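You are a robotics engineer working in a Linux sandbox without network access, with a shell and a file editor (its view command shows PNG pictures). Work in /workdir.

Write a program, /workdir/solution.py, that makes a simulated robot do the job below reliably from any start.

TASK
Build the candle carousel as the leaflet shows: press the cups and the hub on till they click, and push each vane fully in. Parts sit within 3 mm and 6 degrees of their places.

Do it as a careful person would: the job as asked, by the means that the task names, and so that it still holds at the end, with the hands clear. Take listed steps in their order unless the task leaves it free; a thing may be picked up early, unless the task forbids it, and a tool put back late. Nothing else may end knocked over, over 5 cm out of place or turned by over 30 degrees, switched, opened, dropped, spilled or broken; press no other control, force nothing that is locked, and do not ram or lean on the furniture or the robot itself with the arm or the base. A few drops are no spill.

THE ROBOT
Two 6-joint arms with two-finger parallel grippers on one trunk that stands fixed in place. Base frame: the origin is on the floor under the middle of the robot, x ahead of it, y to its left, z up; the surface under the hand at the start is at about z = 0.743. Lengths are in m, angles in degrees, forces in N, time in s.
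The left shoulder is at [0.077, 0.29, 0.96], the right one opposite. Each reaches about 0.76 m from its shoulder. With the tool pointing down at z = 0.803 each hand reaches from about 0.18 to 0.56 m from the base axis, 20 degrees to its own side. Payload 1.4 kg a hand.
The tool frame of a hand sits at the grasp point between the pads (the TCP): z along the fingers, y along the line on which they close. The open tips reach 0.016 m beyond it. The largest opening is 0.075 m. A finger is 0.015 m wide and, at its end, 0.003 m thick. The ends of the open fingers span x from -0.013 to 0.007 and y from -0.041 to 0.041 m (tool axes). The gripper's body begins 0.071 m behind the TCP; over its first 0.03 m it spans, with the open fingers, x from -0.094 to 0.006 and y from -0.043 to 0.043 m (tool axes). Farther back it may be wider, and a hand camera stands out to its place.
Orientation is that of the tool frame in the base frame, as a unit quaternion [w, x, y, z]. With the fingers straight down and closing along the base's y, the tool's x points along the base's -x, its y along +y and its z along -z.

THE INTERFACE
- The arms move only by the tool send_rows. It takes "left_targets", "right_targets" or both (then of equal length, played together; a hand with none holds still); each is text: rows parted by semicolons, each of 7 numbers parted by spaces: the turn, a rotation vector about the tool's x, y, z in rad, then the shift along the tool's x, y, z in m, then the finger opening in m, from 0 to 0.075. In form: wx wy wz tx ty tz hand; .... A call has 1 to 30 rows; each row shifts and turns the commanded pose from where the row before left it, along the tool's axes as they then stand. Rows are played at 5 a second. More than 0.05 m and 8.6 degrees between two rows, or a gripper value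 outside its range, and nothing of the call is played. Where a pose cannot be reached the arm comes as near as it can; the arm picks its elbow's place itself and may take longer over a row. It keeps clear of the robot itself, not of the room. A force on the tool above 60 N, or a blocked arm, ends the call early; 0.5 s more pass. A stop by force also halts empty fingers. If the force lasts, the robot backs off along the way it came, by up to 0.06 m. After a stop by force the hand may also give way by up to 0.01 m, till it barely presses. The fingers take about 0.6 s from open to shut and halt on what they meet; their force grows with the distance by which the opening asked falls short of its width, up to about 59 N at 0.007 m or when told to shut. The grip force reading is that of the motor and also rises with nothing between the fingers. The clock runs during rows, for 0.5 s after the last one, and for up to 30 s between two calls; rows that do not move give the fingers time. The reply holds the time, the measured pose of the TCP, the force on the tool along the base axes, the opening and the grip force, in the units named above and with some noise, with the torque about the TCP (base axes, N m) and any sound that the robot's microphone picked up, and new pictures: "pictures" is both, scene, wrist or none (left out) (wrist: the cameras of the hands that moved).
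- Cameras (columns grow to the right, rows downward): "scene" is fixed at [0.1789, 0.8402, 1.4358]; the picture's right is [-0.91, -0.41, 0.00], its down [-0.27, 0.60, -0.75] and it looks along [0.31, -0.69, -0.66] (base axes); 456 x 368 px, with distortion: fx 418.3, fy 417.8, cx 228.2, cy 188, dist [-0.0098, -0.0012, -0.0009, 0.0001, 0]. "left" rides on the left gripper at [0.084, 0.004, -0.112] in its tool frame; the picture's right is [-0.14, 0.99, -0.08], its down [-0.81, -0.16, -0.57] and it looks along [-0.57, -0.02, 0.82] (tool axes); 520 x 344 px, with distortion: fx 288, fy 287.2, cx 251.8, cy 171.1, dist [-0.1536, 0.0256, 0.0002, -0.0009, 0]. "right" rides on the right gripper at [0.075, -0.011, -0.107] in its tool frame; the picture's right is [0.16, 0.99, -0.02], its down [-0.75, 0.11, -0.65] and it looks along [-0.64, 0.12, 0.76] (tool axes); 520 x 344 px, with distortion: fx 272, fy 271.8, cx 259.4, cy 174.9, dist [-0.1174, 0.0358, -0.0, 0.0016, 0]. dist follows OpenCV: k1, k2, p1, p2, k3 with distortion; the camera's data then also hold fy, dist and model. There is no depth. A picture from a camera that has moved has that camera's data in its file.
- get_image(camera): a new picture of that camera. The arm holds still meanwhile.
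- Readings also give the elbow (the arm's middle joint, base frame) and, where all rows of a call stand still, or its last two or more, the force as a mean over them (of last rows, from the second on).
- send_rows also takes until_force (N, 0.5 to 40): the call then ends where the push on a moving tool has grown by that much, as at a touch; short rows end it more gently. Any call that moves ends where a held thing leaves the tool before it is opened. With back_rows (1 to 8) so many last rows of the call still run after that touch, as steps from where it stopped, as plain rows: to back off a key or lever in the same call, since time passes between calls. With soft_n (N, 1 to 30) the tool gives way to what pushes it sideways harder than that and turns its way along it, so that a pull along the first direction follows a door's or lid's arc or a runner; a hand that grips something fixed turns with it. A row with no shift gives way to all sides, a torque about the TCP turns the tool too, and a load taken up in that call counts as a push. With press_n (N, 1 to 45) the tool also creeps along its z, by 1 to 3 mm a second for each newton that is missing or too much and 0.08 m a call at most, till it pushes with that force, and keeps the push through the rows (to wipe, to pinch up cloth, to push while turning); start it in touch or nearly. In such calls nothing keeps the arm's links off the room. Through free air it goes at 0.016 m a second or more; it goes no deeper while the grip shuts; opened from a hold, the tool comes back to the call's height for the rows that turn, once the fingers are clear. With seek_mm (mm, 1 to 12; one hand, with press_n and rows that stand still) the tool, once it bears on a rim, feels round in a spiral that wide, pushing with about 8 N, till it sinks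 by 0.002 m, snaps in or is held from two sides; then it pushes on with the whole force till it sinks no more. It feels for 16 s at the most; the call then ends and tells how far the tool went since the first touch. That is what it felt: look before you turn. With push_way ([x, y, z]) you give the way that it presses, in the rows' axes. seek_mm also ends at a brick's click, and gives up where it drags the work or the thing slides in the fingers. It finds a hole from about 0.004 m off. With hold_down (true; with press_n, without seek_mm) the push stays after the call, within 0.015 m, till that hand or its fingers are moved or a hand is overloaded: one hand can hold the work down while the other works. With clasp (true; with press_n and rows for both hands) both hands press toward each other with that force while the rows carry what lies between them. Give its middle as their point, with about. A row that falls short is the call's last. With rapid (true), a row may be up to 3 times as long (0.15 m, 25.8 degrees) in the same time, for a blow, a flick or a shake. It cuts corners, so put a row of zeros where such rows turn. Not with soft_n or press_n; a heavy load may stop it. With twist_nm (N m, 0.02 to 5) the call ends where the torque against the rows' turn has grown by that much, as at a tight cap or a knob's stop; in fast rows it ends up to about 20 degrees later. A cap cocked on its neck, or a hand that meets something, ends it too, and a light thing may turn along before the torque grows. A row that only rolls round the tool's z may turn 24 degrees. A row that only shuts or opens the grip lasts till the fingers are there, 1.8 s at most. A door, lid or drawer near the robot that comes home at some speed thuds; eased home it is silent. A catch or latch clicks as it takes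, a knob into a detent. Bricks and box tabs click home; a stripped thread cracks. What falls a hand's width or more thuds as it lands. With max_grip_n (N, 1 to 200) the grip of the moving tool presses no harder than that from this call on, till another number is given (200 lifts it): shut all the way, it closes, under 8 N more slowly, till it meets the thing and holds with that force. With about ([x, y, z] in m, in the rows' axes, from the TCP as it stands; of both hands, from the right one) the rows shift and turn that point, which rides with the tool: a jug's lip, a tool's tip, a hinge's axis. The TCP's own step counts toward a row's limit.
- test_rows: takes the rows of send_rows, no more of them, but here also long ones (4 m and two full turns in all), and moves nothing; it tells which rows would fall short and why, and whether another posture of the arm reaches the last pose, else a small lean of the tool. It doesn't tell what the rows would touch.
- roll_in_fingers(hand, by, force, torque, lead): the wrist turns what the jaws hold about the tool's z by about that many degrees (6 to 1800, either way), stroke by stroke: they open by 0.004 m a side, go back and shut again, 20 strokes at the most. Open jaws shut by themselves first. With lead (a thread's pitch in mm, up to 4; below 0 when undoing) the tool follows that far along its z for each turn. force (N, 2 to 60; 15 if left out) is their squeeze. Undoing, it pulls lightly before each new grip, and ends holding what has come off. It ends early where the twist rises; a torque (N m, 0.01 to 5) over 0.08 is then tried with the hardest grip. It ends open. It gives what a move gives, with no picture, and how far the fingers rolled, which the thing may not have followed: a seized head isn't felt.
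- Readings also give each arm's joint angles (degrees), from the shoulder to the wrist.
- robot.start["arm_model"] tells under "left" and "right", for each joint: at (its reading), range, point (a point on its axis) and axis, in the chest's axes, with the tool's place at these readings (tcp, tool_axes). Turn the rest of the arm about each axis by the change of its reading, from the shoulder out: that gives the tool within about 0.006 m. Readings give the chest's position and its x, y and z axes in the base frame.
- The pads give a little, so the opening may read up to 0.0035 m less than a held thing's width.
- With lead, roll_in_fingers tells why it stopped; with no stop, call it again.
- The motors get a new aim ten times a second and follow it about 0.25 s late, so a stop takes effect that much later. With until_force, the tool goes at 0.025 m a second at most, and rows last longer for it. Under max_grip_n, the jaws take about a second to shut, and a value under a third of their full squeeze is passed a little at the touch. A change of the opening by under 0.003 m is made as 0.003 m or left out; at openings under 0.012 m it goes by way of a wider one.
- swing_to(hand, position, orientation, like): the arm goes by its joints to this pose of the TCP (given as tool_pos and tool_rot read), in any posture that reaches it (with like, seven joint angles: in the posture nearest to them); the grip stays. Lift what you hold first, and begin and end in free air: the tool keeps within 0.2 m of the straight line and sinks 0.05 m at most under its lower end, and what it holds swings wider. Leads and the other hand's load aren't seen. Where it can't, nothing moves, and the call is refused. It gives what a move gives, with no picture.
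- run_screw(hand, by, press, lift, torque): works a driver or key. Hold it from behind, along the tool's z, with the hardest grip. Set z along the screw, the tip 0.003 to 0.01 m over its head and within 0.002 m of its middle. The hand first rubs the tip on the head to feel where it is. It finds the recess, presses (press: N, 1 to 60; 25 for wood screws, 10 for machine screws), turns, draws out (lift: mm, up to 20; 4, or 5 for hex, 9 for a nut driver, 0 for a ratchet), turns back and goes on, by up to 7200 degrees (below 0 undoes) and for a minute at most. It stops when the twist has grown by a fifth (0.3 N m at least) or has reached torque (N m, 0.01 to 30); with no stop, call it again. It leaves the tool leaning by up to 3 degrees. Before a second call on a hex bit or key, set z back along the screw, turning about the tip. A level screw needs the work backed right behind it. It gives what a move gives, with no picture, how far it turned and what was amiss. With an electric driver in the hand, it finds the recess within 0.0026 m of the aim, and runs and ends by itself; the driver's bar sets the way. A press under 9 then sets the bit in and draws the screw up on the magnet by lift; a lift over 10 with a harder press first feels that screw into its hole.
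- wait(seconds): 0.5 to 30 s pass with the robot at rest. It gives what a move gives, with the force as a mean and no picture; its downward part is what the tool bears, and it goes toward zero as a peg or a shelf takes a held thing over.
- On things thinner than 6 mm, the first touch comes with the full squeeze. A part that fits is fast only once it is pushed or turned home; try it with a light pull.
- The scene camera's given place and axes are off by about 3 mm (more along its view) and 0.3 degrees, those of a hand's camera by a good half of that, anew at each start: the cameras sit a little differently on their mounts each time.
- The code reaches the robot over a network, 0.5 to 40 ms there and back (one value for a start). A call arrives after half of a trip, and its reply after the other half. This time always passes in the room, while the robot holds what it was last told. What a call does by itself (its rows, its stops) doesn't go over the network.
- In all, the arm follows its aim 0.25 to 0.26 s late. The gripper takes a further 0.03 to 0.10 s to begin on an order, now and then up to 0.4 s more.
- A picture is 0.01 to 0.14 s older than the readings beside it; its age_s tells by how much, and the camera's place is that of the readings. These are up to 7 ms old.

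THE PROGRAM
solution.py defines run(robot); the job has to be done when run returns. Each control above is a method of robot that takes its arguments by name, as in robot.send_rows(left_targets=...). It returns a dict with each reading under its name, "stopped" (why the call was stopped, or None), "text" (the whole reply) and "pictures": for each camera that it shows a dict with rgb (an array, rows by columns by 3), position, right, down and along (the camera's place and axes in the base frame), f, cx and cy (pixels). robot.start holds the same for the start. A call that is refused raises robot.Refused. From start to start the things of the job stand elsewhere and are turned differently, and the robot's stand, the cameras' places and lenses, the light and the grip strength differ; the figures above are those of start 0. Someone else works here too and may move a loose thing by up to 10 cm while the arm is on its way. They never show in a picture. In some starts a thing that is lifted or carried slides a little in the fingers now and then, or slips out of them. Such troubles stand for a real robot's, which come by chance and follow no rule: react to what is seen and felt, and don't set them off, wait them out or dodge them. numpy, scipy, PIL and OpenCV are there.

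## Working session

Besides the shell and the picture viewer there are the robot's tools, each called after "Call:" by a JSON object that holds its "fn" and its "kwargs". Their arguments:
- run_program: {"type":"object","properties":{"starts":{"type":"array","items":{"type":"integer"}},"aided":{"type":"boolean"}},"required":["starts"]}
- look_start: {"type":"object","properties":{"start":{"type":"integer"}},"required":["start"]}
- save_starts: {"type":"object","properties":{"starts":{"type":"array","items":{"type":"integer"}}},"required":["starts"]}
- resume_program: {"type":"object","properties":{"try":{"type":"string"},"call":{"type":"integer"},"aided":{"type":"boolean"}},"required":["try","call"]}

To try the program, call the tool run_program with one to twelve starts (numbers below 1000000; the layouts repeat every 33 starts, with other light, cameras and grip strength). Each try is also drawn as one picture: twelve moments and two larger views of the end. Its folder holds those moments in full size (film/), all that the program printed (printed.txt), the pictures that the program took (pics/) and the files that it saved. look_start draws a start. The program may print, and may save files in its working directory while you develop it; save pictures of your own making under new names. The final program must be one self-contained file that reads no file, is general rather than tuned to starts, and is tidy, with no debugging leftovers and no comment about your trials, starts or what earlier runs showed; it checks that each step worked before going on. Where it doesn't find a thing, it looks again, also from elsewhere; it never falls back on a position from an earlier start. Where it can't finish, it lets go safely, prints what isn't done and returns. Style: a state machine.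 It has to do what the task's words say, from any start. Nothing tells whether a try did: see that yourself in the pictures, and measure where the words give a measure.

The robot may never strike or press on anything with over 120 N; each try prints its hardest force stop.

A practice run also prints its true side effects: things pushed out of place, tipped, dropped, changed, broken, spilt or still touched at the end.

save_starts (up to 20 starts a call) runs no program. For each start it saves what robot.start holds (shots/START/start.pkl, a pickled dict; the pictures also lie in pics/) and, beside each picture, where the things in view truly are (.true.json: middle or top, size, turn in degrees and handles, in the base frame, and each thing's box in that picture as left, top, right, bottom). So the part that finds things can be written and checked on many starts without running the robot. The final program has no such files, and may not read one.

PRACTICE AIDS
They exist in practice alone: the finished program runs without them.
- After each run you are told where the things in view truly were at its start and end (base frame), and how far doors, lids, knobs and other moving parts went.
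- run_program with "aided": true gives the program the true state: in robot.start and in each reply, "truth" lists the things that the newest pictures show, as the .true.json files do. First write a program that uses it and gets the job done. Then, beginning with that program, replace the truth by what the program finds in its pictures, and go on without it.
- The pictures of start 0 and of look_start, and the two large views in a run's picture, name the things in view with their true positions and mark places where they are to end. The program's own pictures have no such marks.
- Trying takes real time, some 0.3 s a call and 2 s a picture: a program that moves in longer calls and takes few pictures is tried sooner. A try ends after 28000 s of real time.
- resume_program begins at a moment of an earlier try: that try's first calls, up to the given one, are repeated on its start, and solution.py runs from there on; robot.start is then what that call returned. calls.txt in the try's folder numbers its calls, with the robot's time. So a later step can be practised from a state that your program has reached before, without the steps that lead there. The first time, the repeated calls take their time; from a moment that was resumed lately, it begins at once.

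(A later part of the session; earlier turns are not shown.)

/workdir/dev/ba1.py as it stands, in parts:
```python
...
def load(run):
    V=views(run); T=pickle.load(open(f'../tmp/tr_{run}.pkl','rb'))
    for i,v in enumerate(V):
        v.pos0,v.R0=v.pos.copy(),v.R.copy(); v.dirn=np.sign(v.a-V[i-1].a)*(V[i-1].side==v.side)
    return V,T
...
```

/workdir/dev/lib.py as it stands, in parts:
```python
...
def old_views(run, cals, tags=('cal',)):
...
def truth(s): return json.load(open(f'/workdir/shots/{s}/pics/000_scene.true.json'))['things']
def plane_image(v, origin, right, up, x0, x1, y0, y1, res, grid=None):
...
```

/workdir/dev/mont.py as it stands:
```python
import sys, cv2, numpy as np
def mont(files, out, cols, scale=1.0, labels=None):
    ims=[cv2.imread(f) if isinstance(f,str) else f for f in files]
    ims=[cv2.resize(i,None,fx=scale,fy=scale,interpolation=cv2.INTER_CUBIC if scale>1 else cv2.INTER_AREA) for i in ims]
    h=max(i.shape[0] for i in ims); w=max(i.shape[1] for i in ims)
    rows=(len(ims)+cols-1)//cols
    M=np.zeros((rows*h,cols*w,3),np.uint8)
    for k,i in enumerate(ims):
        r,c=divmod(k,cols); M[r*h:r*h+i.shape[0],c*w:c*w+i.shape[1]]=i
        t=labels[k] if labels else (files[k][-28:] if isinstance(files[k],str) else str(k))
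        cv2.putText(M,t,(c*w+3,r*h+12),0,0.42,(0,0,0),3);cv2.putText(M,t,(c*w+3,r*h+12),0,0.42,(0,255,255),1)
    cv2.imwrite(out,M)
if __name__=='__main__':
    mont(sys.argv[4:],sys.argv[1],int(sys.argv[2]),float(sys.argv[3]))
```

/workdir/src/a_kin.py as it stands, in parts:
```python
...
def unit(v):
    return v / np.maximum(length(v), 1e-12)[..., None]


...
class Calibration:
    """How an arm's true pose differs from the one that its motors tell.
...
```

```bash
cd /workdir && cat src/a_kin.py src/b_view.py
```

```text
"""Build the candle carousel in the leaflet's order: cups, candles, spindle, firs, hub, vanes."""
import itertools

import cv2
import numpy as np
from scipy import ndimage, sparse
from scipy.sparse.csgraph import connected_components
from scipy.spatial.transform import Rotation

# ---------------------------------------------------------------------------
# Poses are 4 x 4 matrices; lengths are in metres, angles in radians.
# ---------------------------------------------------------------------------

MM = 1e-3
DEG = np.pi / 180
EX, EY, EZ = np.eye(3)


def pose(place=(0, 0, 0), rotvec=(0, 0, 0)):
    T = np.eye(4)
    T[:3, :3] = cv2.Rodrigues(np.array(rotvec, float))[0]
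    T[:3, 3] = place
    return T


def turn(axis, angle):
    return pose(rotvec=axis * angle)


def inverse(T):
    return np.linalg.inv(T)


def carry(T, points):
    return np.asarray(points, float) @ T[:3, :3].T + T[:3, 3]


def rotvec_of(T):
    return Rotation.from_matrix(T[:3, :3]).as_rotvec()


def nudged(T, shift=(0, 0, 0), rotvec=(0, 0, 0)):
    """T shifted, and turned about its own origin, both in the axes of its parent frame."""
    out = pose(T[:3, 3] + shift, rotvec)
    out[:3, :3] = out[:3, :3] @ T[:3, :3]
    return out


def between(A, B, share):
    return nudged(A, share * (B[:3, 3] - A[:3, 3]), share * rotvec_of(B @ inverse(A)))


def length(v):
    return np.linalg.norm(v, axis=-1)


def unit(v):
    return v / np.maximum(length(v), 1e-12)[..., None]


def heading(v):
    return np.arctan2(v[1], v[0])


def wrap(angle, period=2 * np.pi):
    return (angle + period / 2) % period - period / 2


def tilt_of(T):
    return np.arccos(np.clip(T[2, 2], -1, 1))


def ring(angles, radius=1.0, height=0.0):
    angles = np.asarray(angles, float)
    return np.stack([radius * np.cos(angles), radius * np.sin(angles), height + 0 * angles], -1)


def hand_pose(place, yaw, pitch, roll=0.0):
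    """The tool at place, its fingers swung by pitch from straight down toward the heading yaw."""
    return pose(place, EZ * yaw) @ turn(EY, np.pi - pitch) @ turn(EZ, roll)


# ---------------------------------------------------------------------------
# Kinematics. Both arms are alike; a posture is six angles, counted from the
# one with the upper arm upright and all the rest pointing ahead.
# ---------------------------------------------------------------------------

SIDES = {"left": 1.0, "right": -1.0}
JOINT_AXES = (2, 1, 1, 1, 2, 0)
LINKS = np.array([(0.02, 0, 0), (0, 0, 0.264), (0.245, 0, 0.06), (0.074, 0, 0), (0.0353, 0, 0), (0.131, 0, -0.044)])
JOINT_LOW = np.array([-100, -60, -88, -88, -88, -118]) * DEG
JOINT_HIGH = np.array([100, 118, 80, 88, 88, 118]) * DEG
FLANGE = turn(EY, np.pi / 2)
LINK_MASSES = (0.0, 1.47, 0.98, 0.47, 0.4, 0.7)
MASS_CENTRES = np.array([(0, 0, 0), (0, 0, 0.132), (0.122, 0, 0.03), (0.052, 0, 0.05), (0.035, 0, 0), (0.04, 0, -0.004)])


def shoulder(side):
    return np.array([0.06, 0.3 * SIDES[side], 0.96])


def link_frames(side, angles):
    """The frames of the six links and of the tool, for one posture or a stack of them."""
    angles = np.asarray(angles, float)
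    frames = np.zeros(angles.shape[:-1] + (7, 4, 4))
    T, offset = np.eye(4), shoulder(side)
    for j, axis in enumerate(JOINT_AXES):
        u, v = (axis + 1) % 3, (axis + 2) % 3
        step = np.zeros(angles.shape[:-1] + (4, 4))
        step[..., axis, axis] = step[..., 3, 3] = 1
        step[..., u, u] = step[..., v, v] = np.cos(angles[..., j])
        step[..., v, u] = np.sin(angles[..., j])
        step[..., u, v] = -step[..., v, u]
        step[..., :3, 3] = offset
        T = frames[..., j, :, :] = T @ step
        offset = LINKS[j]
    frames[..., 6, :, :] = T @ pose(offset) @ FLANGE
    return frames


def tool_at(side, angles):
    return link_frames(side, angles)[..., 6, :, :]


def posture_for(side, T):
    """The posture that puts the tool at T, and how far (an angle) it is from the arm's limits."""
    wrist = carry(T, (-0.044, 0, -0.1663)) - shoulder(side)
    base = heading(wrist)
    M = turn(EZ, -base) @ T @ FLANGE.T
    slope = np.arctan2(-M[2, 0], M[0, 0])
    out = length(wrist[:2]) - LINKS[0, 0] - LINKS[3, 0] * np.cos(slope)
    up = wrist[2] + LINKS[3, 0] * np.sin(slope)
    upper, fore, span = length(LINKS[1]), length(LINKS[2]), np.hypot(out, up)
    bend = np.arccos(np.clip((span ** 2 - upper ** 2 - fore ** 2) / (2 * upper * fore), -1, 1))
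    lift = np.arctan2(out, up) - np.arctan2(fore * np.sin(bend), upper + fore * np.cos(bend))
    elbow = bend - np.arctan2(LINKS[2, 0], LINKS[2, 2])
    angles = np.array([base, lift, elbow, slope - lift - elbow,
                       np.arcsin(np.clip(M[1, 0], -1, 1)), np.arctan2(-M[1, 2], M[1, 1])])
    stretch = (upper + fore - span - 4 * MM) * 0.5 * DEG / MM
    return angles, min((angles - JOINT_LOW).min(), (JOINT_HIGH - angles).min(), stretch)


def gravity_torques(side, angles):
    frames = link_frames(side, angles)
    centres = np.einsum("jab,jb->ja", frames[:6, :3, :3], MASS_CENTRES) + frames[:6, :3, 3]
    levers = centres[None] - frames[:6, None, :3, 3]
    moments = np.einsum("jk,jka->ja", np.triu(np.tile(LINK_MASSES, (6, 1))), levers)
    return (np.cross(moments, -9.81 * EZ) * frames[np.arange(6), :3, JOINT_AXES]).sum(1)


class Calibration:
    """How an arm's true pose differs from the one that its motors tell.

    The rows of values: joint offsets; sag for each N m of gravity; play that gravity takes up; play
    that the last motion takes up; shift and tilt of the arm's base; shift and tilt of its camera.
    """

    USUAL = np.array([[0, 0, 0, 0, 0, 0], [0, 0.05, 0.05, 0.35, 0.45, 0.4], [0, 0, 0, 0.2, 0.07, 0.05],
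                      [0.135, 0.015, 0.01, 0.01, 0.04, 0.025], [0] * 6, [0] * 6]) * DEG
    SPREAD = np.array([[0.4 * DEG, 0.4 * DEG, 0.4 * DEG, 4 * DEG, 3 * DEG, 4 * DEG],
                       np.array([0.001, 0.015, 0.02, 0.1, 0.15, 0.1]) * DEG,
                       np.array([0.001, 0.001, 0.001, 0.1, 0.05, 0.07]) * DEG,
                       np.array([0.03, 0.015, 0.01, 0.015, 0.02, 0.02]) * DEG,
                       [2.5 * MM] * 3 + [0.15 * DEG] * 3, [2 * MM] * 3 + [0.2 * DEG] * 3])
    HOME = np.array([0, 3, 14, 73, 0, 0]) * DEG

    def __init__(self, side):
        self.side = side
        self.values = self.USUAL.copy()

    def _base(self):
        """The readings are about right with the arm at home, whatever the joints' offsets are."""
        drift = tool_at(self.side, [self.HOME, self.HOME + self.values[0]])[:, :3, 3]
        centre = shoulder(self.side)
        return pose(centre + drift[0] - drift[1] + self.values[4, :3], self.values[4, 3:]) @ pose(-centre)

    def _causes(self, angles, play):
        torques = gravity_torques(self.side, angles)
        return np.array([np.ones(6), torques, np.tanh(torques / 0.05), -play * np.ones(6)])

    def correction(self, angles, play):
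        """The motion that takes the hand from where it is read to where it truly is."""
        bent = angles + (self._causes(angles, play) * self.values[:4]).sum(0)
        read, true = tool_at(self.side, [angles, bent])
        return self._base() @ true @ inverse(read)

    def mount(self):
        return pose(self.values[5, :3], self.values[5, 3:])

    def motor_angles(self, T, play=0.0):
        true = posture_for(self.side, inverse(self._base()) @ T)[0]
        return true - (self._causes(true - self.values[0], play) * self.values[:4]).sum(0)

    def camera_jacobian(self, angles, play, camera):
        """The camera's shift and turn (6 rows) for a change of each of the values (36 columns)."""
        def twists(posture, point):
            frames = link_frames(self.side, posture + self.values[0])
            axes = frames[np.arange(6), :3, JOINT_AXES]
            point = frames[6, :3, 3] if point is None else point
            return np.r_[np.cross(axes, point - frames[:6, :3, 3]).T, axes.T]

        joints = twists(angles, carry(inverse(self._base()), camera[:3, 3]))
        blocks = [joints * cause for cause in self._causes(angles, play)]
        blocks[0][:3] -= twists(self.HOME, None)[:3]
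        base = np.eye(6)
        base[:3, 3:] = np.cross(np.eye(3), camera[:3, 3] - shoulder(self.side)).T
        return np.hstack(blocks + [base, np.kron(np.eye(2), camera[:3, :3])])


# ---------------------------------------------------------------------------
# Pictures, and the calibration of the arms from them.
# ---------------------------------------------------------------------------

FINGER_TIP = np.array([(7, 0, 16), (7, 2.5, 16), (-2, 0, 16), (-2, 2.5, 16), (6, 0.5, -8), (6, 6.5, -8), (-21, 0.5, -8), (-21, 6.5, -8)]) * MM
FINGER_ROOT = np.array([(6, 0.5, -8), (6, 6.5, -8), (-21, 0.5, -8), (-50, 2, -45), (-94, 3, -66), (3, 2, -70),
                        (3, 26.5, -70), (3, 24.5, -56), (-94, 26, -70)]) * MM
PALM = np.array(list(itertools.product((-94, 6), (-44, 44), (-67, -140)))) * MM


class View:
    """A picture from a hand's camera, with the true poses of camera and tool."""

    def __init__(self, picture, arm):
        self.rgb = np.ascontiguousarray(picture["rgb"], np.uint8)
        self.focal = np.array([picture["f"], picture.get("fy", picture["f"])], float)
        self.centre = np.array([picture["cx"], picture["cy"]], float)
        self.dist = np.array(picture.get("dist", np.zeros(5)), float)
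        axes = Rotation.from_matrix(np.transpose([picture["right"], picture["down"], picture["along"]]))
        self.read_camera = pose(picture["position"], axes.as_rotvec())
        self.read_tool, self.angles, self.play = arm.read_tool, arm.angles, arm.play
        self.width, self.calibration = arm.width, arm.calibration
        self.colour = cv2.GaussianBlur(self.rgb.astype(np.float32), (0, 0), 0.7)
        self.locate()
        self.free = self._beside_hand()

    def locate(self):
        correction = self.calibration.correction(self.angles, self.play)
        self.tool = correction @ self.read_tool
        self.camera = correction @ self.read_camera @ self.calibration.mount()
        self.eye = self.camera[:3, 3]

    def _beside_hand(self):
        """For each pixel, how many pixels away the hand itself or the picture's border is."""
        mask = np.zeros(self.rgb.shape[:2], np.uint8)
        mask[1:-1, 1:-1] = 1
        solids = [(piece + EY * self.width / 2) * (1, way, 1) for piece in (FINGER_TIP, FINGER_ROOT) for way in (1, -1)]
        for corners in solids + [PALM]:
            points = (corners[:, None] + corners[None]).reshape(-1, 3) / 2
            cv2.fillConvexPoly(mask, cv2.convexHull(np.round(self.project(carry(self.tool, points))).astype(np.int32)), 0)
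        return cv2.distanceTransform(mask, cv2.DIST_L2, 3)

    def project(self, points):
        local = (np.asarray(points) - self.eye) @ self.camera[:3, :3]
        flat = local[..., :2] / np.maximum(local[..., 2:], MM)
        r2 = np.minimum((flat * flat).sum(-1, keepdims=True), 3.0)
        k1, k2, p1, p2, _ = self.dist
        near = np.clip(flat, -2, 2)
        skew = 2 * near[..., :1] * near[..., 1:] * (p1, p2) + (r2 + 2 * near * near) * (p2, p1)
        return (flat * (1 + k1 * r2 + k2 * r2 * r2) + skew) * self.focal + self.centre

    def flatten(self, pixels):
        """Pixels as points of an ideal picture, one unit ahead of the camera."""
        K = np.array([[self.focal[0], 0, self.centre[0]], [0, self.focal[1], self.centre[1]], [0, 0, 1]])
        pixels = np.array(pixels, float).reshape(-1, 1, 2)
        flat = cv2.undistortPointsIter(pixels, K, self.dist, None, None, (3, 30, 1e-6)).reshape(-1, 2)
        return np.c_[flat, np.ones(len(flat))]

    def rays(self, pixels):
        return unit(self.flatten(pixels) @ self.camera[:3, :3].T)

    def on_level(self, pixels, height):
        rays = self.rays(pixels)
        return self.eye + rays * (height - self.eye[2]) / rays[:, 2:]


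def sample(image, pixels):
    """The image's values at any array of pixel places; zero outside it."""
    flat = np.clip(pixels, -9, 9999).reshape(-1, 2).astype(np.float32)
    count = len(flat)
    grid = np.zeros((count // 256 + 1, 256, 2), np.float32)
    grid.reshape(-1, 2)[:count] = flat
    values = cv2.remap(image, grid, None, cv2.INTER_LINEAR)
    return values.reshape((-1,) + image.shape[2:])[:count].reshape(pixels.shape[:-1] + image.shape[2:])


def feature_tracks(views):
    """Sightings of marks that several views show: view, mark, ideal picture point and weight of each."""
    sift = cv2.SIFT_create(nfeatures=800, contrastThreshold=0.015, enable_precise_upscale=True)
    flats, codes, weights = [], [], []
    for view in views:
        keys, code = sift.detectAndCompute(cv2.cvtColor(view.rgb, cv2.COLOR_RGB2GRAY), (view.free > 10).astype(np.uint8))
        if len(keys) < 2:
            keys, code = [cv2.KeyPoint(0, 0, 1)] * 2, np.ones((2, 128), np.float32)
        flats.append(view.flatten([key.pt for key in keys]))
        codes.append(np.sqrt(code / code.sum(1, keepdims=True)))
        weights.append(np.array([view.focal[0] / (0.3 + 0.05 * key.size) for key in keys]))
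    first = np.cumsum([0] + [len(flat) for flat in flats])
    links = [np.zeros((0, 2), int)]
    for i, j in itertools.combinations(range(len(views)), 2):
        likeness = codes[i] @ codes[j].T
        best = likeness.argmax(1)
        gaps = np.sqrt(np.maximum(2 - 2 * np.partition(likeness, -2, 1)[:, -2:], 0))
        a = np.flatnonzero((likeness.argmax(0)[best] == np.arange(len(best))) & (gaps[:, 1] < 0.8 * gaps[:, 0]))
        along_i = unit(flats[i][a] @ views[i].camera[:3, :3].T)
        along_j = unit(flats[j][best[a]] @ views[j].camera[:3, :3].T)
        seen = unit(views[i].eye - views[j].eye + along_i[:, None] * np.geomspace(0.12, 3, 60)[:, None])
        a = a[(seen * along_j[:, None]).sum(2).max(1) > np.cos(11 * DEG)]
        if len(a) < 10:
            continue
        agree = cv2.findEssentialMat(flats[i][a, :2].copy(), flats[j][best[a], :2].copy(), np.eye(3), cv2.RANSAC, 0.99, 0.004)[1]
        if agree is not None and agree.sum() >= 9:
            a = a[agree.ravel() > 0]
            links.append(np.c_[first[i] + a, first[j] + best[a]])
    links = np.concatenate(links)
    mark = connected_components(sparse.coo_matrix((np.ones(len(links)), links.T), shape=(first[-1],) * 2), directed=False)[1]
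    owner = np.repeat(np.arange(len(views)), np.diff(first))
    _, pair, repeats = np.unique(mark * len(views) + owner, return_inverse=True, return_counts=True)
    keep = repeats[pair] == 1
    keep &= np.bincount(mark, keep)[mark] >= 3
    return owner[keep], np.unique(mark[keep], return_inverse=True)[1], np.concatenate(flats)[keep], np.concatenate(weights)[keep]


def calibrate(views, calibrations):
    """Bundle adjustment of both arms' calibrations. Gives the well-seen marks and the typical misfit."""
    owner, mark, flat, weight = feature_tracks(views)
    if len(mark) < 100:
        return np.zeros((0, 3)), np.inf
    gather = sparse.csr_matrix((np.ones(len(mark)), (mark, np.arange(len(mark)))))

    def per_mark(values):
        return (gather @ values.reshape(len(mark), -1)).reshape((-1,) + values.shape[1:])

    spread = np.tile(Calibration.SPREAD.ravel(), len(calibrations))
    trust = np.ones(len(mark))
    for step in range(24):
        cameras = np.array([view.camera for view in views])[owner]
        axes, eyes = cameras[:, :3, :3], cameras[:, :3, 3]
        if step in (0, 3, 6, 10):
            rays = unit(np.einsum("nij,nj->ni", axes, flat))
            across = (np.eye(3) * 1.0001 - rays[:, :, None] * rays[:, None]) * (0.03 + trust)[:, None, None]
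            marks = np.linalg.solve(per_mark(across), per_mark(across @ (eyes + 0.5 * rays)[..., None]))[..., 0]
        sight = marks[mark] - eyes
        local = np.einsum("nji,nj->ni", axes, sight)
        depth = np.maximum(local[:, 2:], 0.03)
        miss = (local[:, :2] / depth - flat[:, :2]) * weight[:, None]
        error = length(miss)
        tolerance = max(1.5, 1.5 * np.median(error), 30 * 0.7 ** step)
        trust = (local[:, 2] > 0.03) * ((error < 4 * tolerance) | (step < 12)) / (1 + (error / tolerance) ** 2)
        lens = np.concatenate([np.eye(2) / depth[..., None], -(local[:, :2] / depth ** 2)[..., None]], 2)
        by_mark = lens @ axes.transpose(0, 2, 1) * (weight * np.sqrt(trust))[:, None, None]
        twists = np.zeros((len(views), 6, len(spread)))
        for i, view in enumerate(views):
            k = 36 * calibrations.index(view.calibration)
            twists[i, :, k:k + 36] = view.calibration.camera_jacobian(view.angles, view.play, view.camera)
        by_value = np.concatenate([-by_mark, np.cross(by_mark, sight[:, None])], 2) @ (twists * spread)[owner]
        miss = (miss * np.sqrt(trust)[:, None])[..., None]
        back = by_mark.transpose(0, 2, 1)
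        looseness = np.linalg.inv(per_mark(back @ by_mark) + 30 * np.eye(3))
        coupling, pull = per_mark(back @ by_value), per_mark(back @ miss)
        solved = (looseness @ coupling).reshape(-1, len(spread))
        rows = by_value.reshape(-1, len(spread))
        unusual = np.concatenate([(c.values - c.USUAL).ravel() for c in calibrations]) / spread
        change = -np.linalg.solve(rows.T @ rows - coupling.reshape(solved.shape).T @ solved + 4 * np.eye(len(spread)),
                                  rows.T @ miss.ravel() - solved.T @ pull.ravel() + 4 * unusual)
        marks -= (looseness @ (pull + (coupling @ change)[..., None]))[..., 0]
        for calibration, values in zip(calibrations, (change * spread).reshape(-1, 6, 6)):
            calibration.values += values
        for view in views:
            view.locate()
    sure = (per_mark((trust > 0.3) * 1.0) >= 4) & (np.trace(looseness, axis1=1, axis2=2) < (4 * MM) ** 2)
    return marks[sure], np.median(error)
```

```bash
cd /workdir && cat dev/lib.py dev/base.py dev/e6.py dev/mr.py
```

```text
import glob, pickle, sys, time, json
for f in sorted(glob.glob('/workdir/src/*.py')): exec(compile(open(f).read(), f, 'exec'))
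from mont import mont
np.set_printoptions(precision=2, suppress=True, linewidth=200)
class FakeArm: pass
def read_tool(r, side):
    q = r[side + '_tool_rot']; return pose(r[side + '_tool_pos'], Rotation.from_quat(q[1:] + q[:1]).as_rotvec())
def old_views(run, cals, tags=('cal',)):
    V = []; prev = {s: np.zeros(6) for s in SIDES}
    for tag, side, cp, cR, r in pickle.load(open(f'/workdir/runs/{run}/log.pkl', 'rb')):
        if side is None or side + '_tool_pos' not in r: continue
        a = FakeArm(); a.read_tool = read_tool(r, side); a.angles = posture_for(side, a.read_tool)[0]; a.play = np.clip((a.angles - prev[side]) / 0.005, -1, 1); prev[side] = a.angles
        if tag in tags and r['pictures']:
            a.width = r[side + '_gripper_width']; a.calibration = cals[side]
            v = View(r['pictures'][side], a); v.truth = r.get('truth'); v.side = side; V.append(v)
    return V
def truth(s): return json.load(open(f'/workdir/shots/{s}/pics/000_scene.true.json'))['things']
def plane_image(v, origin, right, up, x0, x1, y0, y1, res, grid=None):
    X, Y = np.meshgrid(np.arange(x0, x1, res), np.arange(y1, y0, -res))
    uv = v.project(origin + X[..., None] * right + Y[..., None] * up).astype(np.float32)
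    im = cv2.remap(v.rgb, uv, None, cv2.INTER_CUBIC)[..., ::-1].copy()
    if grid:
        for x in np.arange(np.ceil(x0 / grid), x1 / grid):
            for y in np.arange(np.ceil(y0 / grid), y1 / grid):
                cv2.circle(im, (int(round((x * grid - x0) / res)), int(round((y1 - y * grid) / res))), 2 if x == 0 or y == 0 else 1, (255, 255, 0) if (x % 2 == 0 and y % 2 == 0) else (255, 0, 0), -1)
    return im
import time, pickle
import numpy as np, cv2
from scipy.spatial.transform import Rotation as Rot
np.set_printoptions(precision=4, suppress=True, linewidth=200)
DOWN = np.diag([-1.0, 1.0, -1.0])
def rv(v): return Rot.from_rotvec(v).as_matrix()
def lg(R): return Rot.from_matrix(R).as_rotvec()
def Rz(d): return rv([0, 0, np.radians(d)])
def Ry(d): return rv([0, np.radians(d), 0])
def Rx(d): return rv([np.radians(d), 0, 0])
def q2R(q): return Rot.from_quat([q[1], q[2], q[3], q[0]]).as_matrix()
def ori(yaw, pitch=0, roll=0):
    return Rz(yaw) @ Ry(-pitch) @ DOWN @ Rz(roll)
LOG = []
class Arm:
    def __init__(s, robot, side):
        s.robot, s.side = robot, side
        s.upd(robot.start)
        s.cp, s.cR, s.w = s.p.copy(), s.R.copy(), 0.075
    def upd(s, r):
        s.r = r
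        s.p = np.array(r[s.side + '_tool_pos']); s.R = q2R(r[s.side + '_tool_rot'])
        s.F = np.array(r[s.side + '_contact_force']); s.q = np.array(r[s.side + '_joint angles'])
        s.width = r[s.side + '_gripper_width']
    def rows(s, p, R, w=None, step=0.04, ang=8.0, hold=0):
        p = np.array(p, float)
        if w is not None: s.w = w
        d = lg(s.cR.T @ R)
        n = max(1, int(np.ceil(max(np.linalg.norm(p - s.cp) / step, np.degrees(np.linalg.norm(d)) / ang))))
        out = []; dp = (p - s.cp) / n
        for i in range(n):
            out.append(np.r_[d / n, s.cR.T @ dp, s.w])
            s.cp = s.cp + dp; s.cR = s.cR @ rv(d / n)
        out += [np.r_[np.zeros(6), s.w]] * hold
        return out
    def send(s, rows, tag='', **k):
        pic = k.pop('pictures', None)
        for i in range(0, len(rows), 30):
            kk = dict(k)
            if pic and i + 30 >= len(rows): kk['pictures'] = pic
            kk[s.side + '_targets'] = '; '.join(' '.join('%.6f' % x for x in r) for r in rows[i:i + 30])
            r = s.robot.send_rows(**kk); s.upd(r)
            if r['stopped']: break
        LOG.append((tag, s.side, s.cp.copy(), s.cR.copy(), r))
        print('%-10s t=%.1f %s cmd %s err %s rot %s F %s w %.4f %s' % (tag, r['time_s'], s.side, s.cp, np.round(1000 * (s.p - s.cp), 1), np.round(np.degrees(lg(s.R @ s.cR.T)), 1), s.F, s.width, r['stopped'] or ''))
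        return r
    def go(s, p, R, w=None, tag='', step=0.04, ang=8.0, hold=0, **k):
        return s.send(s.rows(p, R, w, step, ang, hold), tag, **k)
def save():
    pickle.dump(LOG, open('log.pkl', 'wb'))
R0 = np.array([[0, 0, 1.0], [0, 1, 0], [-1, 0, 0]])
SG = {'left': 1.0, 'right': -1.0}
LO = np.radians([-148, -88, 2 - 90, -88, -88, -118.0]); HI = np.radians([148, 118, 175 - 90, 88, 88, 118.0])
def angles(side, q):
    g = SG[side]
    return np.radians([-g * q[0], q[1], q[3] - 90, q[4], g * (q[5] - 90), -g * q[6]])
def fk(side, a, full=False):
    p = np.array([0.06, 0.3 * SG[side], 0.96]); R = np.eye(3); P = []; A = []
    for ax, off, t in zip(np.eye(3)[[2, 1, 1, 1, 2, 0]], [(0.02, 0, 0), (0, 0, 0.264), (0.245, 0, 0.06), (0.074, 0, 0), (0.0353, 0, 0), (0.131, 0, -0.044)], a):
        P.append(p); A.append(R @ ax)
        R = R @ rv(ax * t); p = p + R @ off
    return (p, R @ R0, np.array(P), np.array(A)) if full else (p, R @ R0)
def ik(side, p, R):
    w = p - R @ [0.044, 0, 0.1663] - [0.06, 0.3 * SG[side], 0.96]
    a1 = np.arctan2(w[1], w[0])
    M = rv([0, 0, -a1]) @ R @ R0.T
    a5 = np.arcsin(np.clip(M[1, 0], -1, 1)); phi = np.arctan2(-M[2, 0], M[0, 0]); a6 = np.arctan2(-M[1, 2], M[1, 1])
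    r = np.hypot(w[0], w[1]) - 0.02 - 0.074 * np.cos(phi); h = w[2] + 0.074 * np.sin(phi)
    l1, l2 = 0.264, np.hypot(0.245, 0.06); d = np.hypot(r, h)
    c = (d * d - l1 * l1 - l2 * l2) / (2 * l1 * l2)
    e = np.arccos(np.clip(c, -1, 1))
    a2 = np.arctan2(r, h) - np.arctan2(l2 * np.sin(e), l1 + l2 * np.cos(e))
    a3 = e - np.arctan2(0.245, 0.06)
    a = np.array([a1, a2, a3, phi - a2 - a3, a5, a6])
    m = min(np.degrees(np.minimum(a - LO, HI - a)).min(), (l1 + l2 - d) * 500 - 2)
    return a, m
def jgo(A, p, R, w=None, hold=2, **k):
    a0, a1 = ik(A.side, A.cp, A.cR)[0], ik(A.side, np.array(p), R)[0]
    n = int(np.ceil(np.degrees(np.abs(a1 - a0).max()) / 5)) + 1
    rows = []
    for t in np.linspace(0, 1, n + 1)[1:]:
        rows += A.rows(*fk(A.side, a0 + (a1 - a0) * t), w)
    if hold: rows += A.rows(A.cp, A.cR, hold=hold)
    return A.send(rows, **k)
def run(robot):
    L, Rr = Arm(robot, 'left'), Arm(robot, 'right')
    LOG.append(('start', None, None, None, robot.start))
    def st(tag):
        out.append('%s t=%.1f pos %s rot %s F %s' % (tag, L.r['time_s'], np.round(1000 * (L.p - P), 1), np.round(np.degrees(lg(L.R @ L.cR.T)), 1), L.F))
    out = []
    import io, contextlib
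    with contextlib.redirect_stdout(io.StringIO()):
        jgo(Rr, [0.3, -0.45, 1.0], ori(-30, 20))
        for P in (np.array([0.5, 0.3, 0.9]), np.array([0.5, 0.1, 0.9])):
            jgo(L, P, ori(0, 30), hold=0); st('go')
            for t in (2, 5, 10):
                L.go(P, L.cR, hold=t); st('hold')
            a = ik('left', P, L.cR)[0]; rows = []
            for k in (1, -0.8, 0.65, -0.5, 0.4, -0.3, 0.2, -0.1, 0): rows += L.rows(*fk('left', a + np.radians(k * 0.8) * np.array([0.5, 1, -1, 1, 1, 1])))
            L.send(rows); st('degauss')
            q = Rot.from_matrix(L.cR).as_quat()
            L.upd(robot.swing_to(hand='left', position=list(P + [0, 0, 0.01]), orientation=[q[3], q[0], q[1], q[2]])); st('swing'); L.cp = P + [0, 0, 0.01]
            L.go(P, L.cR); st('back')
        def aim(A, target, dist, yaw, pitch, roll=0, dx=-0.33):
            R = ori(yaw, pitch, roll); p = np.array(target) - R @ (np.array([0.082, 0, -0.11]) + dist * np.array([dx, 0, np.sqrt(1 - dx * dx)]))
            if ik(A.side, p, R)[1] > 2: jgo(A, p, R, tag='cal', pictures='wrist')
            else: out.append('skip %s' % (target,))
        aim(L, (0.48, 0.465, 0.76), 0.25, 20, -5)
        aim(L, (0.48, 0.465, 0.76), 0.17, 20, -5)
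        aim(L, (0.49, 0.327, 0.76), 0.17, 0, -10)
        aim(L, (0.49, 0.327, 0.76), 0.17, 0, 30)
        aim(L, (0.36, 0.3, 0.77), 0.25, 0, 0)
        for y, pt in ((0, -15), (0, 20), (0, 45), (-30, 45)): aim(L, (0.355, 0.29, 0.77), 0.19, y, pt)
        aim(L, (0.36, 0.3, 0.77), 0.33, 0, 20)
        aim(L, (0.385, 0.45, 0.78), 0.25, 25, 35)
        aim(L, (0.385, 0.45, 0.78), 0.16, 25, 50)
        aim(L, (0.385, 0.45, 0.78), 0.3, 25, 30)
        aim(L, (0.403, 0.616, 0.783), 0.25, 42, 35)
        aim(L, (0.403, 0.616, 0.783), 0.16, 42, 52)
        aim(L, (0.403, 0.616, 0.783), 0.3, 42, 30)
        aim(L, (0.503, 0.125, 0.78), 0.3, -22, 30)
        aim(L, (0.503, 0.125, 0.79), 0.17, -22, 45)
        aim(L, (0.503, 0.125, 0.78), 0.3, -22, 10)
        aim(L, (0.346, 0.095, 0.761), 0.25, -35, 0)
        aim(L, (0.346, 0.095, 0.761), 0.16, -35, -15)
        aim(L, (0.346, 0.095, 0.761), 0.3, -35, 0)
        jgo(L, [0.3, 0.45, 1.0], ori(30, 20))
        aim(Rr, (0.608, -0.098, 0.87), 0.35, 20, 45)
        aim(Rr, (0.608, -0.098, 0.95), 0.17, 20, 68)
        aim(Rr, (0.608, -0.098, 0.87), 0.3, 20, 45)
        aim(Rr, (0.608, -0.098, 0.76), 0.22, 20, 40)
        aim(Rr, (0.42, -0.35, 0.761), 0.3, -8, 30)
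        for pt in (-10, 20, 45): aim(Rr, (0.42, -0.345, 0.761), 0.145, -8, pt)
    print('\n'.join(out))
    save()
import sys,cv2,glob
from mont import mont
# mr.py out cols scale files... : wrist pictures turned upright
fs=sys.argv[4:]
mont([cv2.imread(f)[::-1,::-1].copy() if 'scene' not in f else cv2.imread(f) for f in fs],sys.argv[1],int(sys.argv[2]),float(sys.argv[3]),[f.split('/')[-1] for f in fs])
```

View /workdir/start0/pics/000_scene.png

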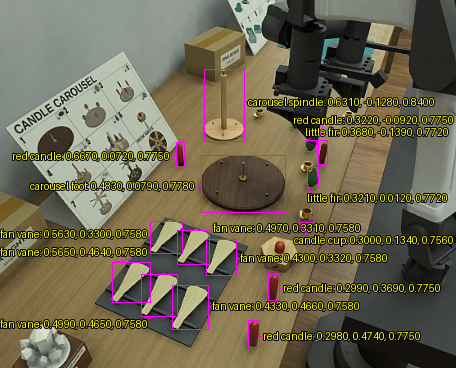

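```bash
cd /workdir && cat dev/mont.py && cat dev/t4.py && cat > dev/m1.py <<'EOF'
exec(open('/workdir/dev/lib.py').read())
cal = pickle.load(open('/workdir/tmp/cal2.pkl','rb'))
cals = {s: Calibration(s) for s in SIDES}
for s in SIDES: cals[s].values = cal[4][s]
V = old_views('009_start4', cals)
print(len(V))
for t in truth(4): print(t)
mont([v.rgb[::-1,::-1,::-1].copy() for v in V[:16]], '/workdir/tmp/a.png', 4, 0.9, [str(i) for i in range(16)])
mont([v.rgb[::-1,::-1,::-1].copy() for v in V[16:]], '/workdir/tmp/b.png', 4, 0.9, [str(i) for i in range(16,len(V))])
EOF
cd dev && python3 m1.py
```

```text
import sys, cv2, numpy as np
def mont(files, out, cols, scale=1.0, labels=None):
    ims=[cv2.imread(f) if isinstance(f,str) else f for f in files]
    ims=[cv2.resize(i,None,fx=scale,fy=scale,interpolation=cv2.INTER_CUBIC if scale>1 else cv2.INTER_AREA) for i in ims]
    h=max(i.shape[0] for i in ims); w=max(i.shape[1] for i in ims)
    rows=(len(ims)+cols-1)//cols
    M=np.zeros((rows*h,cols*w,3),np.uint8)
    for k,i in enumerate(ims):
        r,c=divmod(k,cols); M[r*h:r*h+i.shape[0],c*w:c*w+i.shape[1]]=i
        t=labels[k] if labels else (files[k][-28:] if isinstance(files[k],str) else str(k))
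        cv2.putText(M,t,(c*w+3,r*h+12),0,0.42,(0,0,0),3);cv2.putText(M,t,(c*w+3,r*h+12),0,0.42,(0,255,255),1)
    cv2.imwrite(out,M)
if __name__=='__main__':
    mont(sys.argv[4:],sys.argv[1],int(sys.argv[2]),float(sys.argv[3]))
from lib import *
out={}
for s in (0,4,7):
    for sub in (slice(0,None,3),slice(1,None,3),slice(None)):
        cals={k:Calibration(k) for k in SIDES}; V=old_views(f'007_start{s}',cals)[sub]
        if s==4 and len(V)==80: V+=old_views('009_start4',cals)
        t=time.time(); m,e=calibrate(V,list(cals.values()))
        print(s,len(V),'%.1fs'%(time.time()-t),len(m),'%.2f'%e,*[(c.values[0]/DEG,c.values[4,:3]/MM,c.values[5,:3]/MM) for c in cals.values()][1:])
    for c in cals.values(): print('    ',c.values[0]/DEG,c.values[4,:3]/MM,c.values[4,3:]/DEG,c.values[5,:3]/MM)
    out[s]={k:c.values for k,c in cals.items()}
pickle.dump(out,open('../tmp/cal2.pkl','wb'))
27
{'name': 'carousel foot', 'centre': [0.503, 0.125, 0.786], 'size': [0.238, 0.238, 0.079], 'yaw': -83.0, 'tilt': 0, 'foot_top_z': [0.746, 0.825], 'box': [150, 130, 227, 195]}
{'name': 'carousel spindle', 'centre': [0.608, -0.098, 0.855], 'size': [0.128, 0.128, 0.218], 'yaw': -84.0, 'tilt': 0, 'foot_top_z': [0.746, 0.964], 'box': [169, 52, 207, 119]}
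{'name': 'little fir', 'centre': [0.368, -0.047, 0.779], 'size': [0.031, 0.031, 0.066], 'yaw': -145.0, 'tilt': 0, 'foot_top_z': [0.746, 0.812], 'box': [244, 122, 254, 138]}
{'name': 'little fir', 'centre': [0.385, 0.45, 0.779], 'size': [0.031, 0.031, 0.066], 'yaw': -159.0, 'tilt': 0, 'foot_top_z': [0.746, 0.812], 'box': [172, 267, 184, 275]}
{'name': 'little fir', 'centre': [0.478, -0.076, 0.779], 'size': [0.031, 0.031, 0.066], 'yaw': -165.0, 'tilt': 0, 'foot_top_z': [0.746, 0.812], 'box': [216, 105, 226, 121]}
{'name': 'red candle', 'centre': [0.688, 0.159, 0.783], 'size': [0.019, 0.019, 0.072], 'yaw': 13.0, 'tilt': 0, 'foot_top_z': [0.746, 0.819], 'box': [124, 138, 134, 156]}
{'name': 'red candle', 'centre': [0.35, 0.209, 0.783], 'size': [0.019, 0.019, 0.072], 'yaw': -13.0, 'tilt': 0, 'foot_top_z': [0.746, 0.819]}
{'name': 'red candle', 'centre': [0.403, 0.616, 0.783], 'size': [0.019, 0.019, 0.072], 'yaw': -75.0, 'tilt': 0, 'foot_top_z': [0.746, 0.819], 'box': [133, 324, 146, 337]}
{'name': 'red candle', 'centre': [0.329, 0.019, 0.783], 'size': [0.019, 0.019, 0.072], 'yaw': 53.0, 'tilt': 0, 'foot_top_z': [0.746, 0.819], 'box': [251, 139, 258, 157]}
{'name': 'fan vane', 'centre': [0.48, 0.465, 0.762], 'size': [0.106, 0.047, 0.004], 'yaw': -86.0, 'tilt': 0, 'foot_top_z': [0.76, 0.764], 'box': [132, 244, 148, 283]}
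{'name': 'fan vane', 'centre': [0.548, 0.469, 0.762], 'size': [0.106, 0.047, 0.004], 'yaw': -86.0, 'tilt': 0, 'foot_top_z': [0.76, 0.764], 'box': [107, 235, 134, 275]}
{'name': 'fan vane', 'centre': [0.615, 0.474, 0.762], 'size': [0.106, 0.047, 0.004], 'yaw': -86.0, 'tilt': 0, 'foot_top_z': [0.76, 0.764], 'box': [84, 229, 112, 267]}
{'name': 'fan vane', 'centre': [0.49, 0.327, 0.762], 'size': [0.106, 0.047, 0.004], 'yaw': -86.0, 'tilt': 0, 'foot_top_z': [0.76, 0.764], 'box': [156, 200, 176, 225]}
{'name': 'fan vane', 'centre': [0.558, 0.332, 0.762], 'size': [0.106, 0.047, 0.004], 'yaw': -86.0, 'tilt': 0, 'foot_top_z': [0.76, 0.764], 'box': [131, 193, 154, 228]}
{'name': 'fan vane', 'centre': [0.625, 0.337, 0.762], 'size': [0.106, 0.047, 0.004], 'yaw': -86.0, 'tilt': 0, 'foot_top_z': [0.76, 0.764], 'box': [108, 188, 133, 221]}
{'name': 'candle cup', 'centre': [0.346, 0.095, 0.761], 'size': [0.038, 0.038, 0.03], 'yaw': 8.0, 'tilt': 0, 'foot_top_z': [0.746, 0.776], 'box': [234, 163, 247, 175]}
```

View /workdir/tmp/a.png

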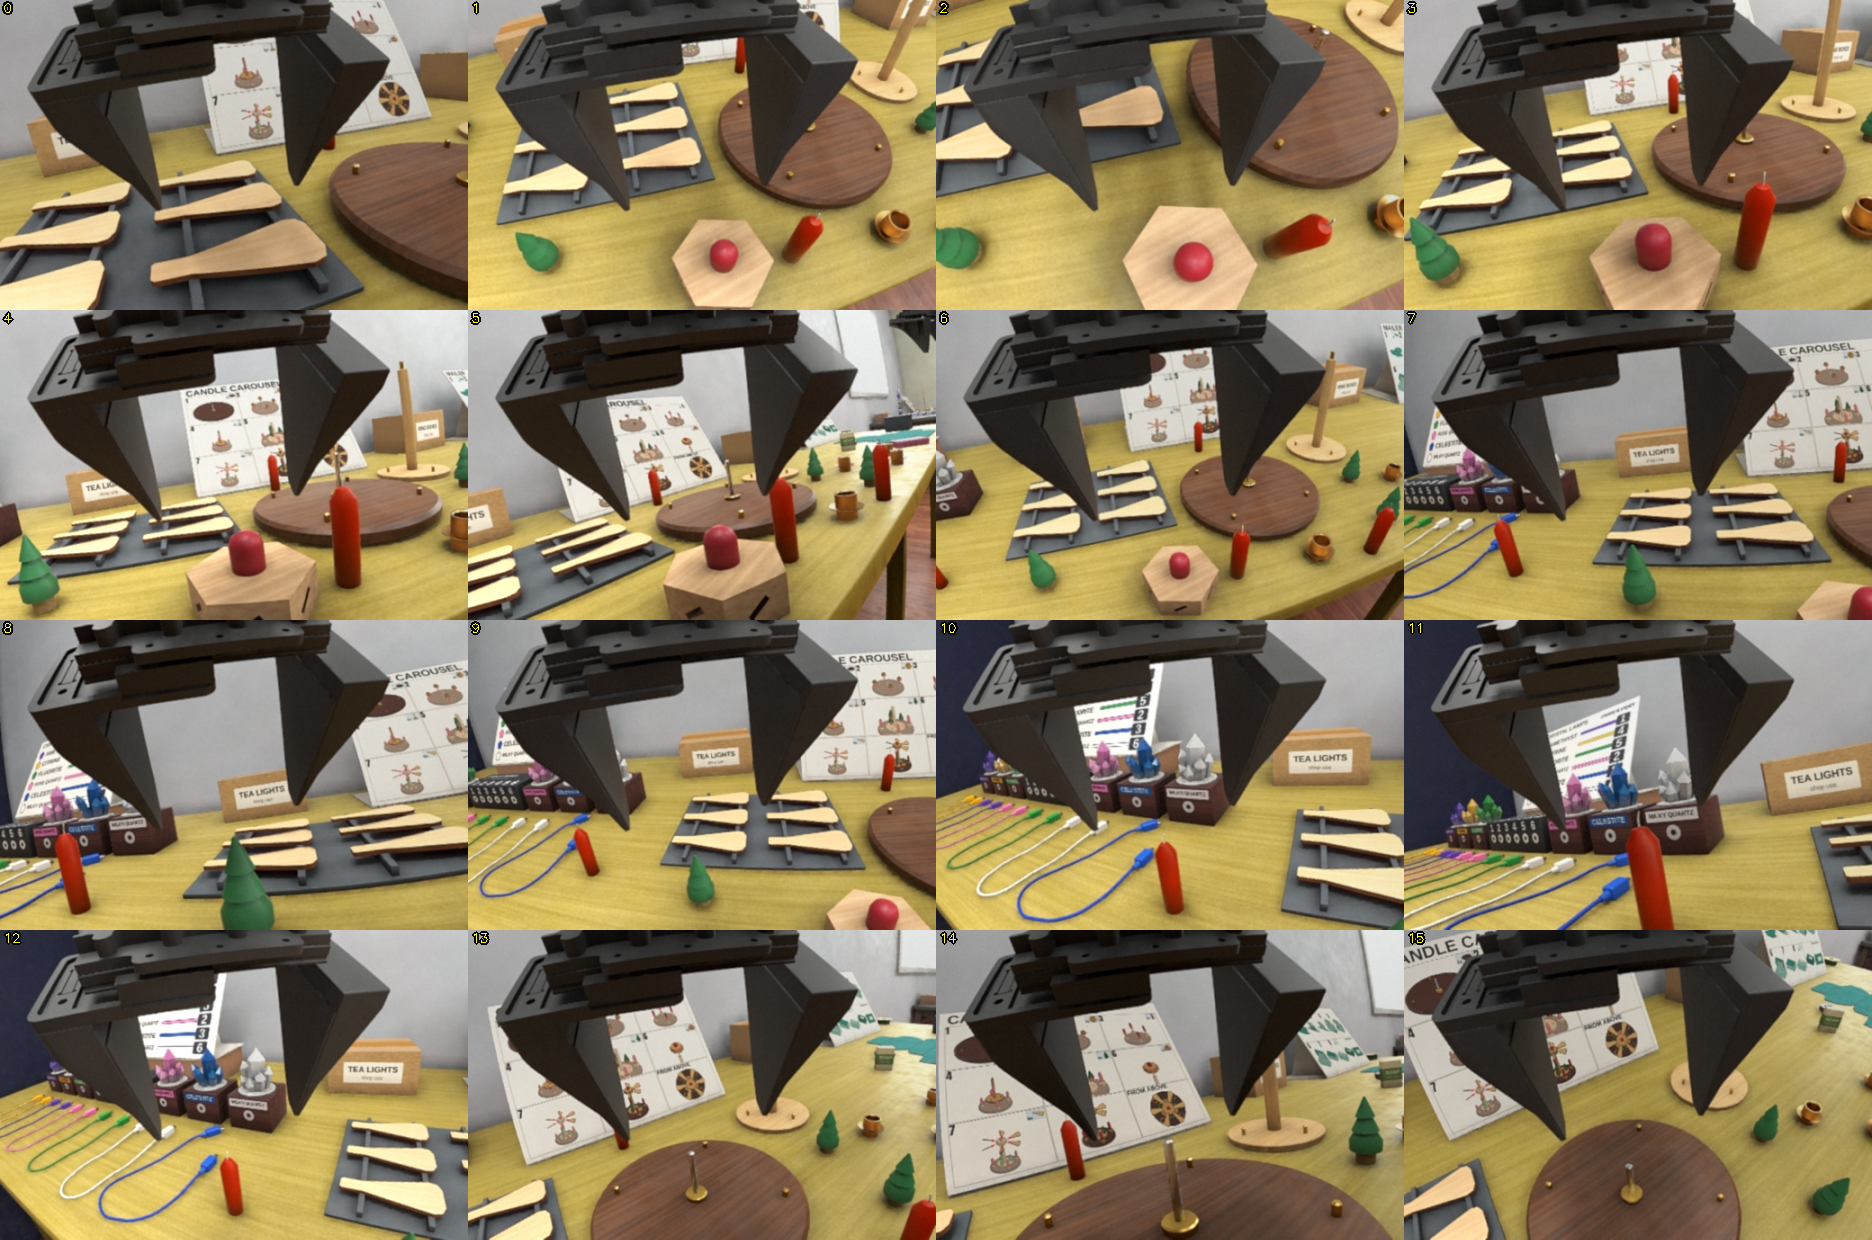

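View /workdir/tmp/b.png

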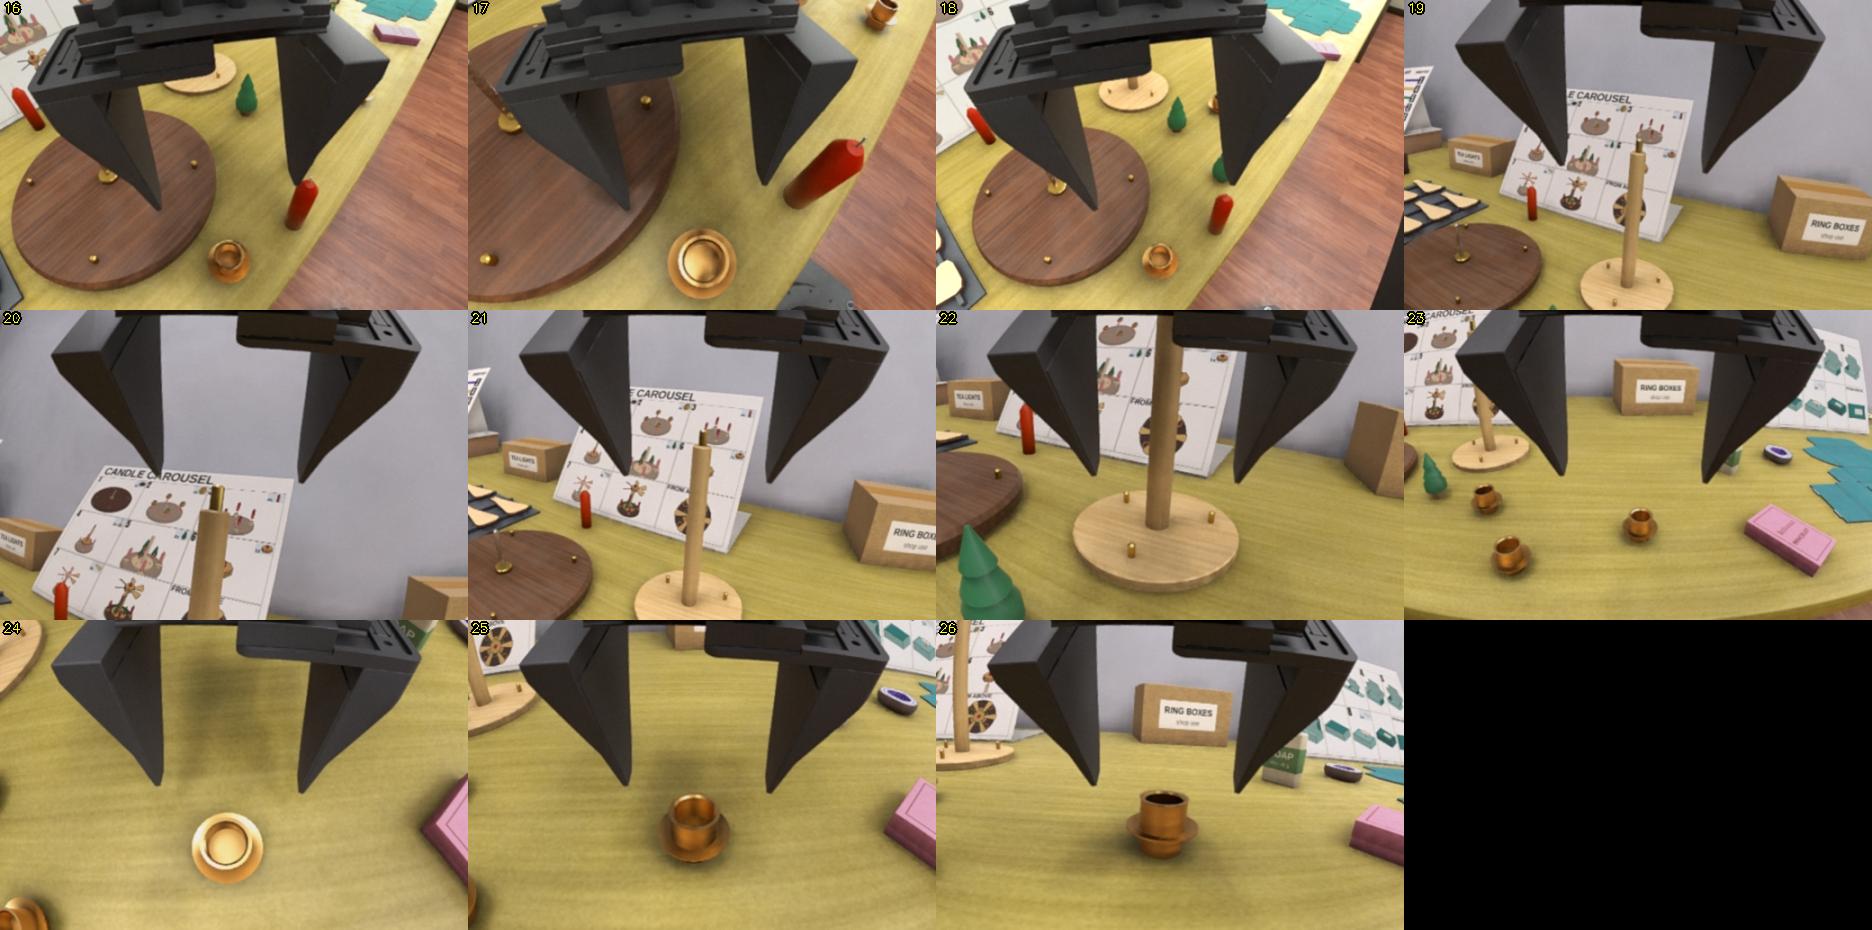

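```bash
cd /workdir && cat > dev/m2.py <<'EOF'
from lib import *
cal = pickle.load(open('/workdir/tmp/cal2.pkl','rb'))
cals = {s: Calibration(s) for s in SIDES}
for s in SIDES: cals[s].values = cal[4][s]
V = old_views('009_start4', cals)
def side(i, p, w, z0, z1, res):
    v = V[i]; p = np.array(p); d = unit((p - v.eye) * (1,1,0)); r = np.cross(d, EZ)
    return plane_image(v, p, r, EZ, -w, w, z0, z1, res, 0.005)
z=0.746
ims = [side(7,(0.385,0.45,z),.03,-.015,.08,.0002), side(4,(0.385,0.45,z),.03,-.015,.08,.0002), side(8,(0.385,0.45,z),.03,-.015,.08,.0002), side(10,(0.403,0.616,z),.03,-.015,.08,.0002), side(4,(0.35,0.209,z),.03,-.015,.08,.0002), side(17,(0.329,0.019,z),.03,-.015,.08,.0002),
 side(14,(0.503,0.125,z),.03,-.005,.09,.0002), side(13,(0.503,0.125,z),.03,-.005,.09,.0002),side(21,(0.503,0.125,z),.03,-.005,.09,.0002), side(20,(0.608,-0.098,z),.03,.135,.23,.0002), side(22,(0.608,-0.098,z),.03,-.015,.08,.0002), side(5,(0.346,0.095,z),.03,-.015,.08,.0002)]
mont(ims,'/workdir/tmp/a.png',6,1)
EOF
cd dev && python3 m2.py
```

```text
(no output)
```

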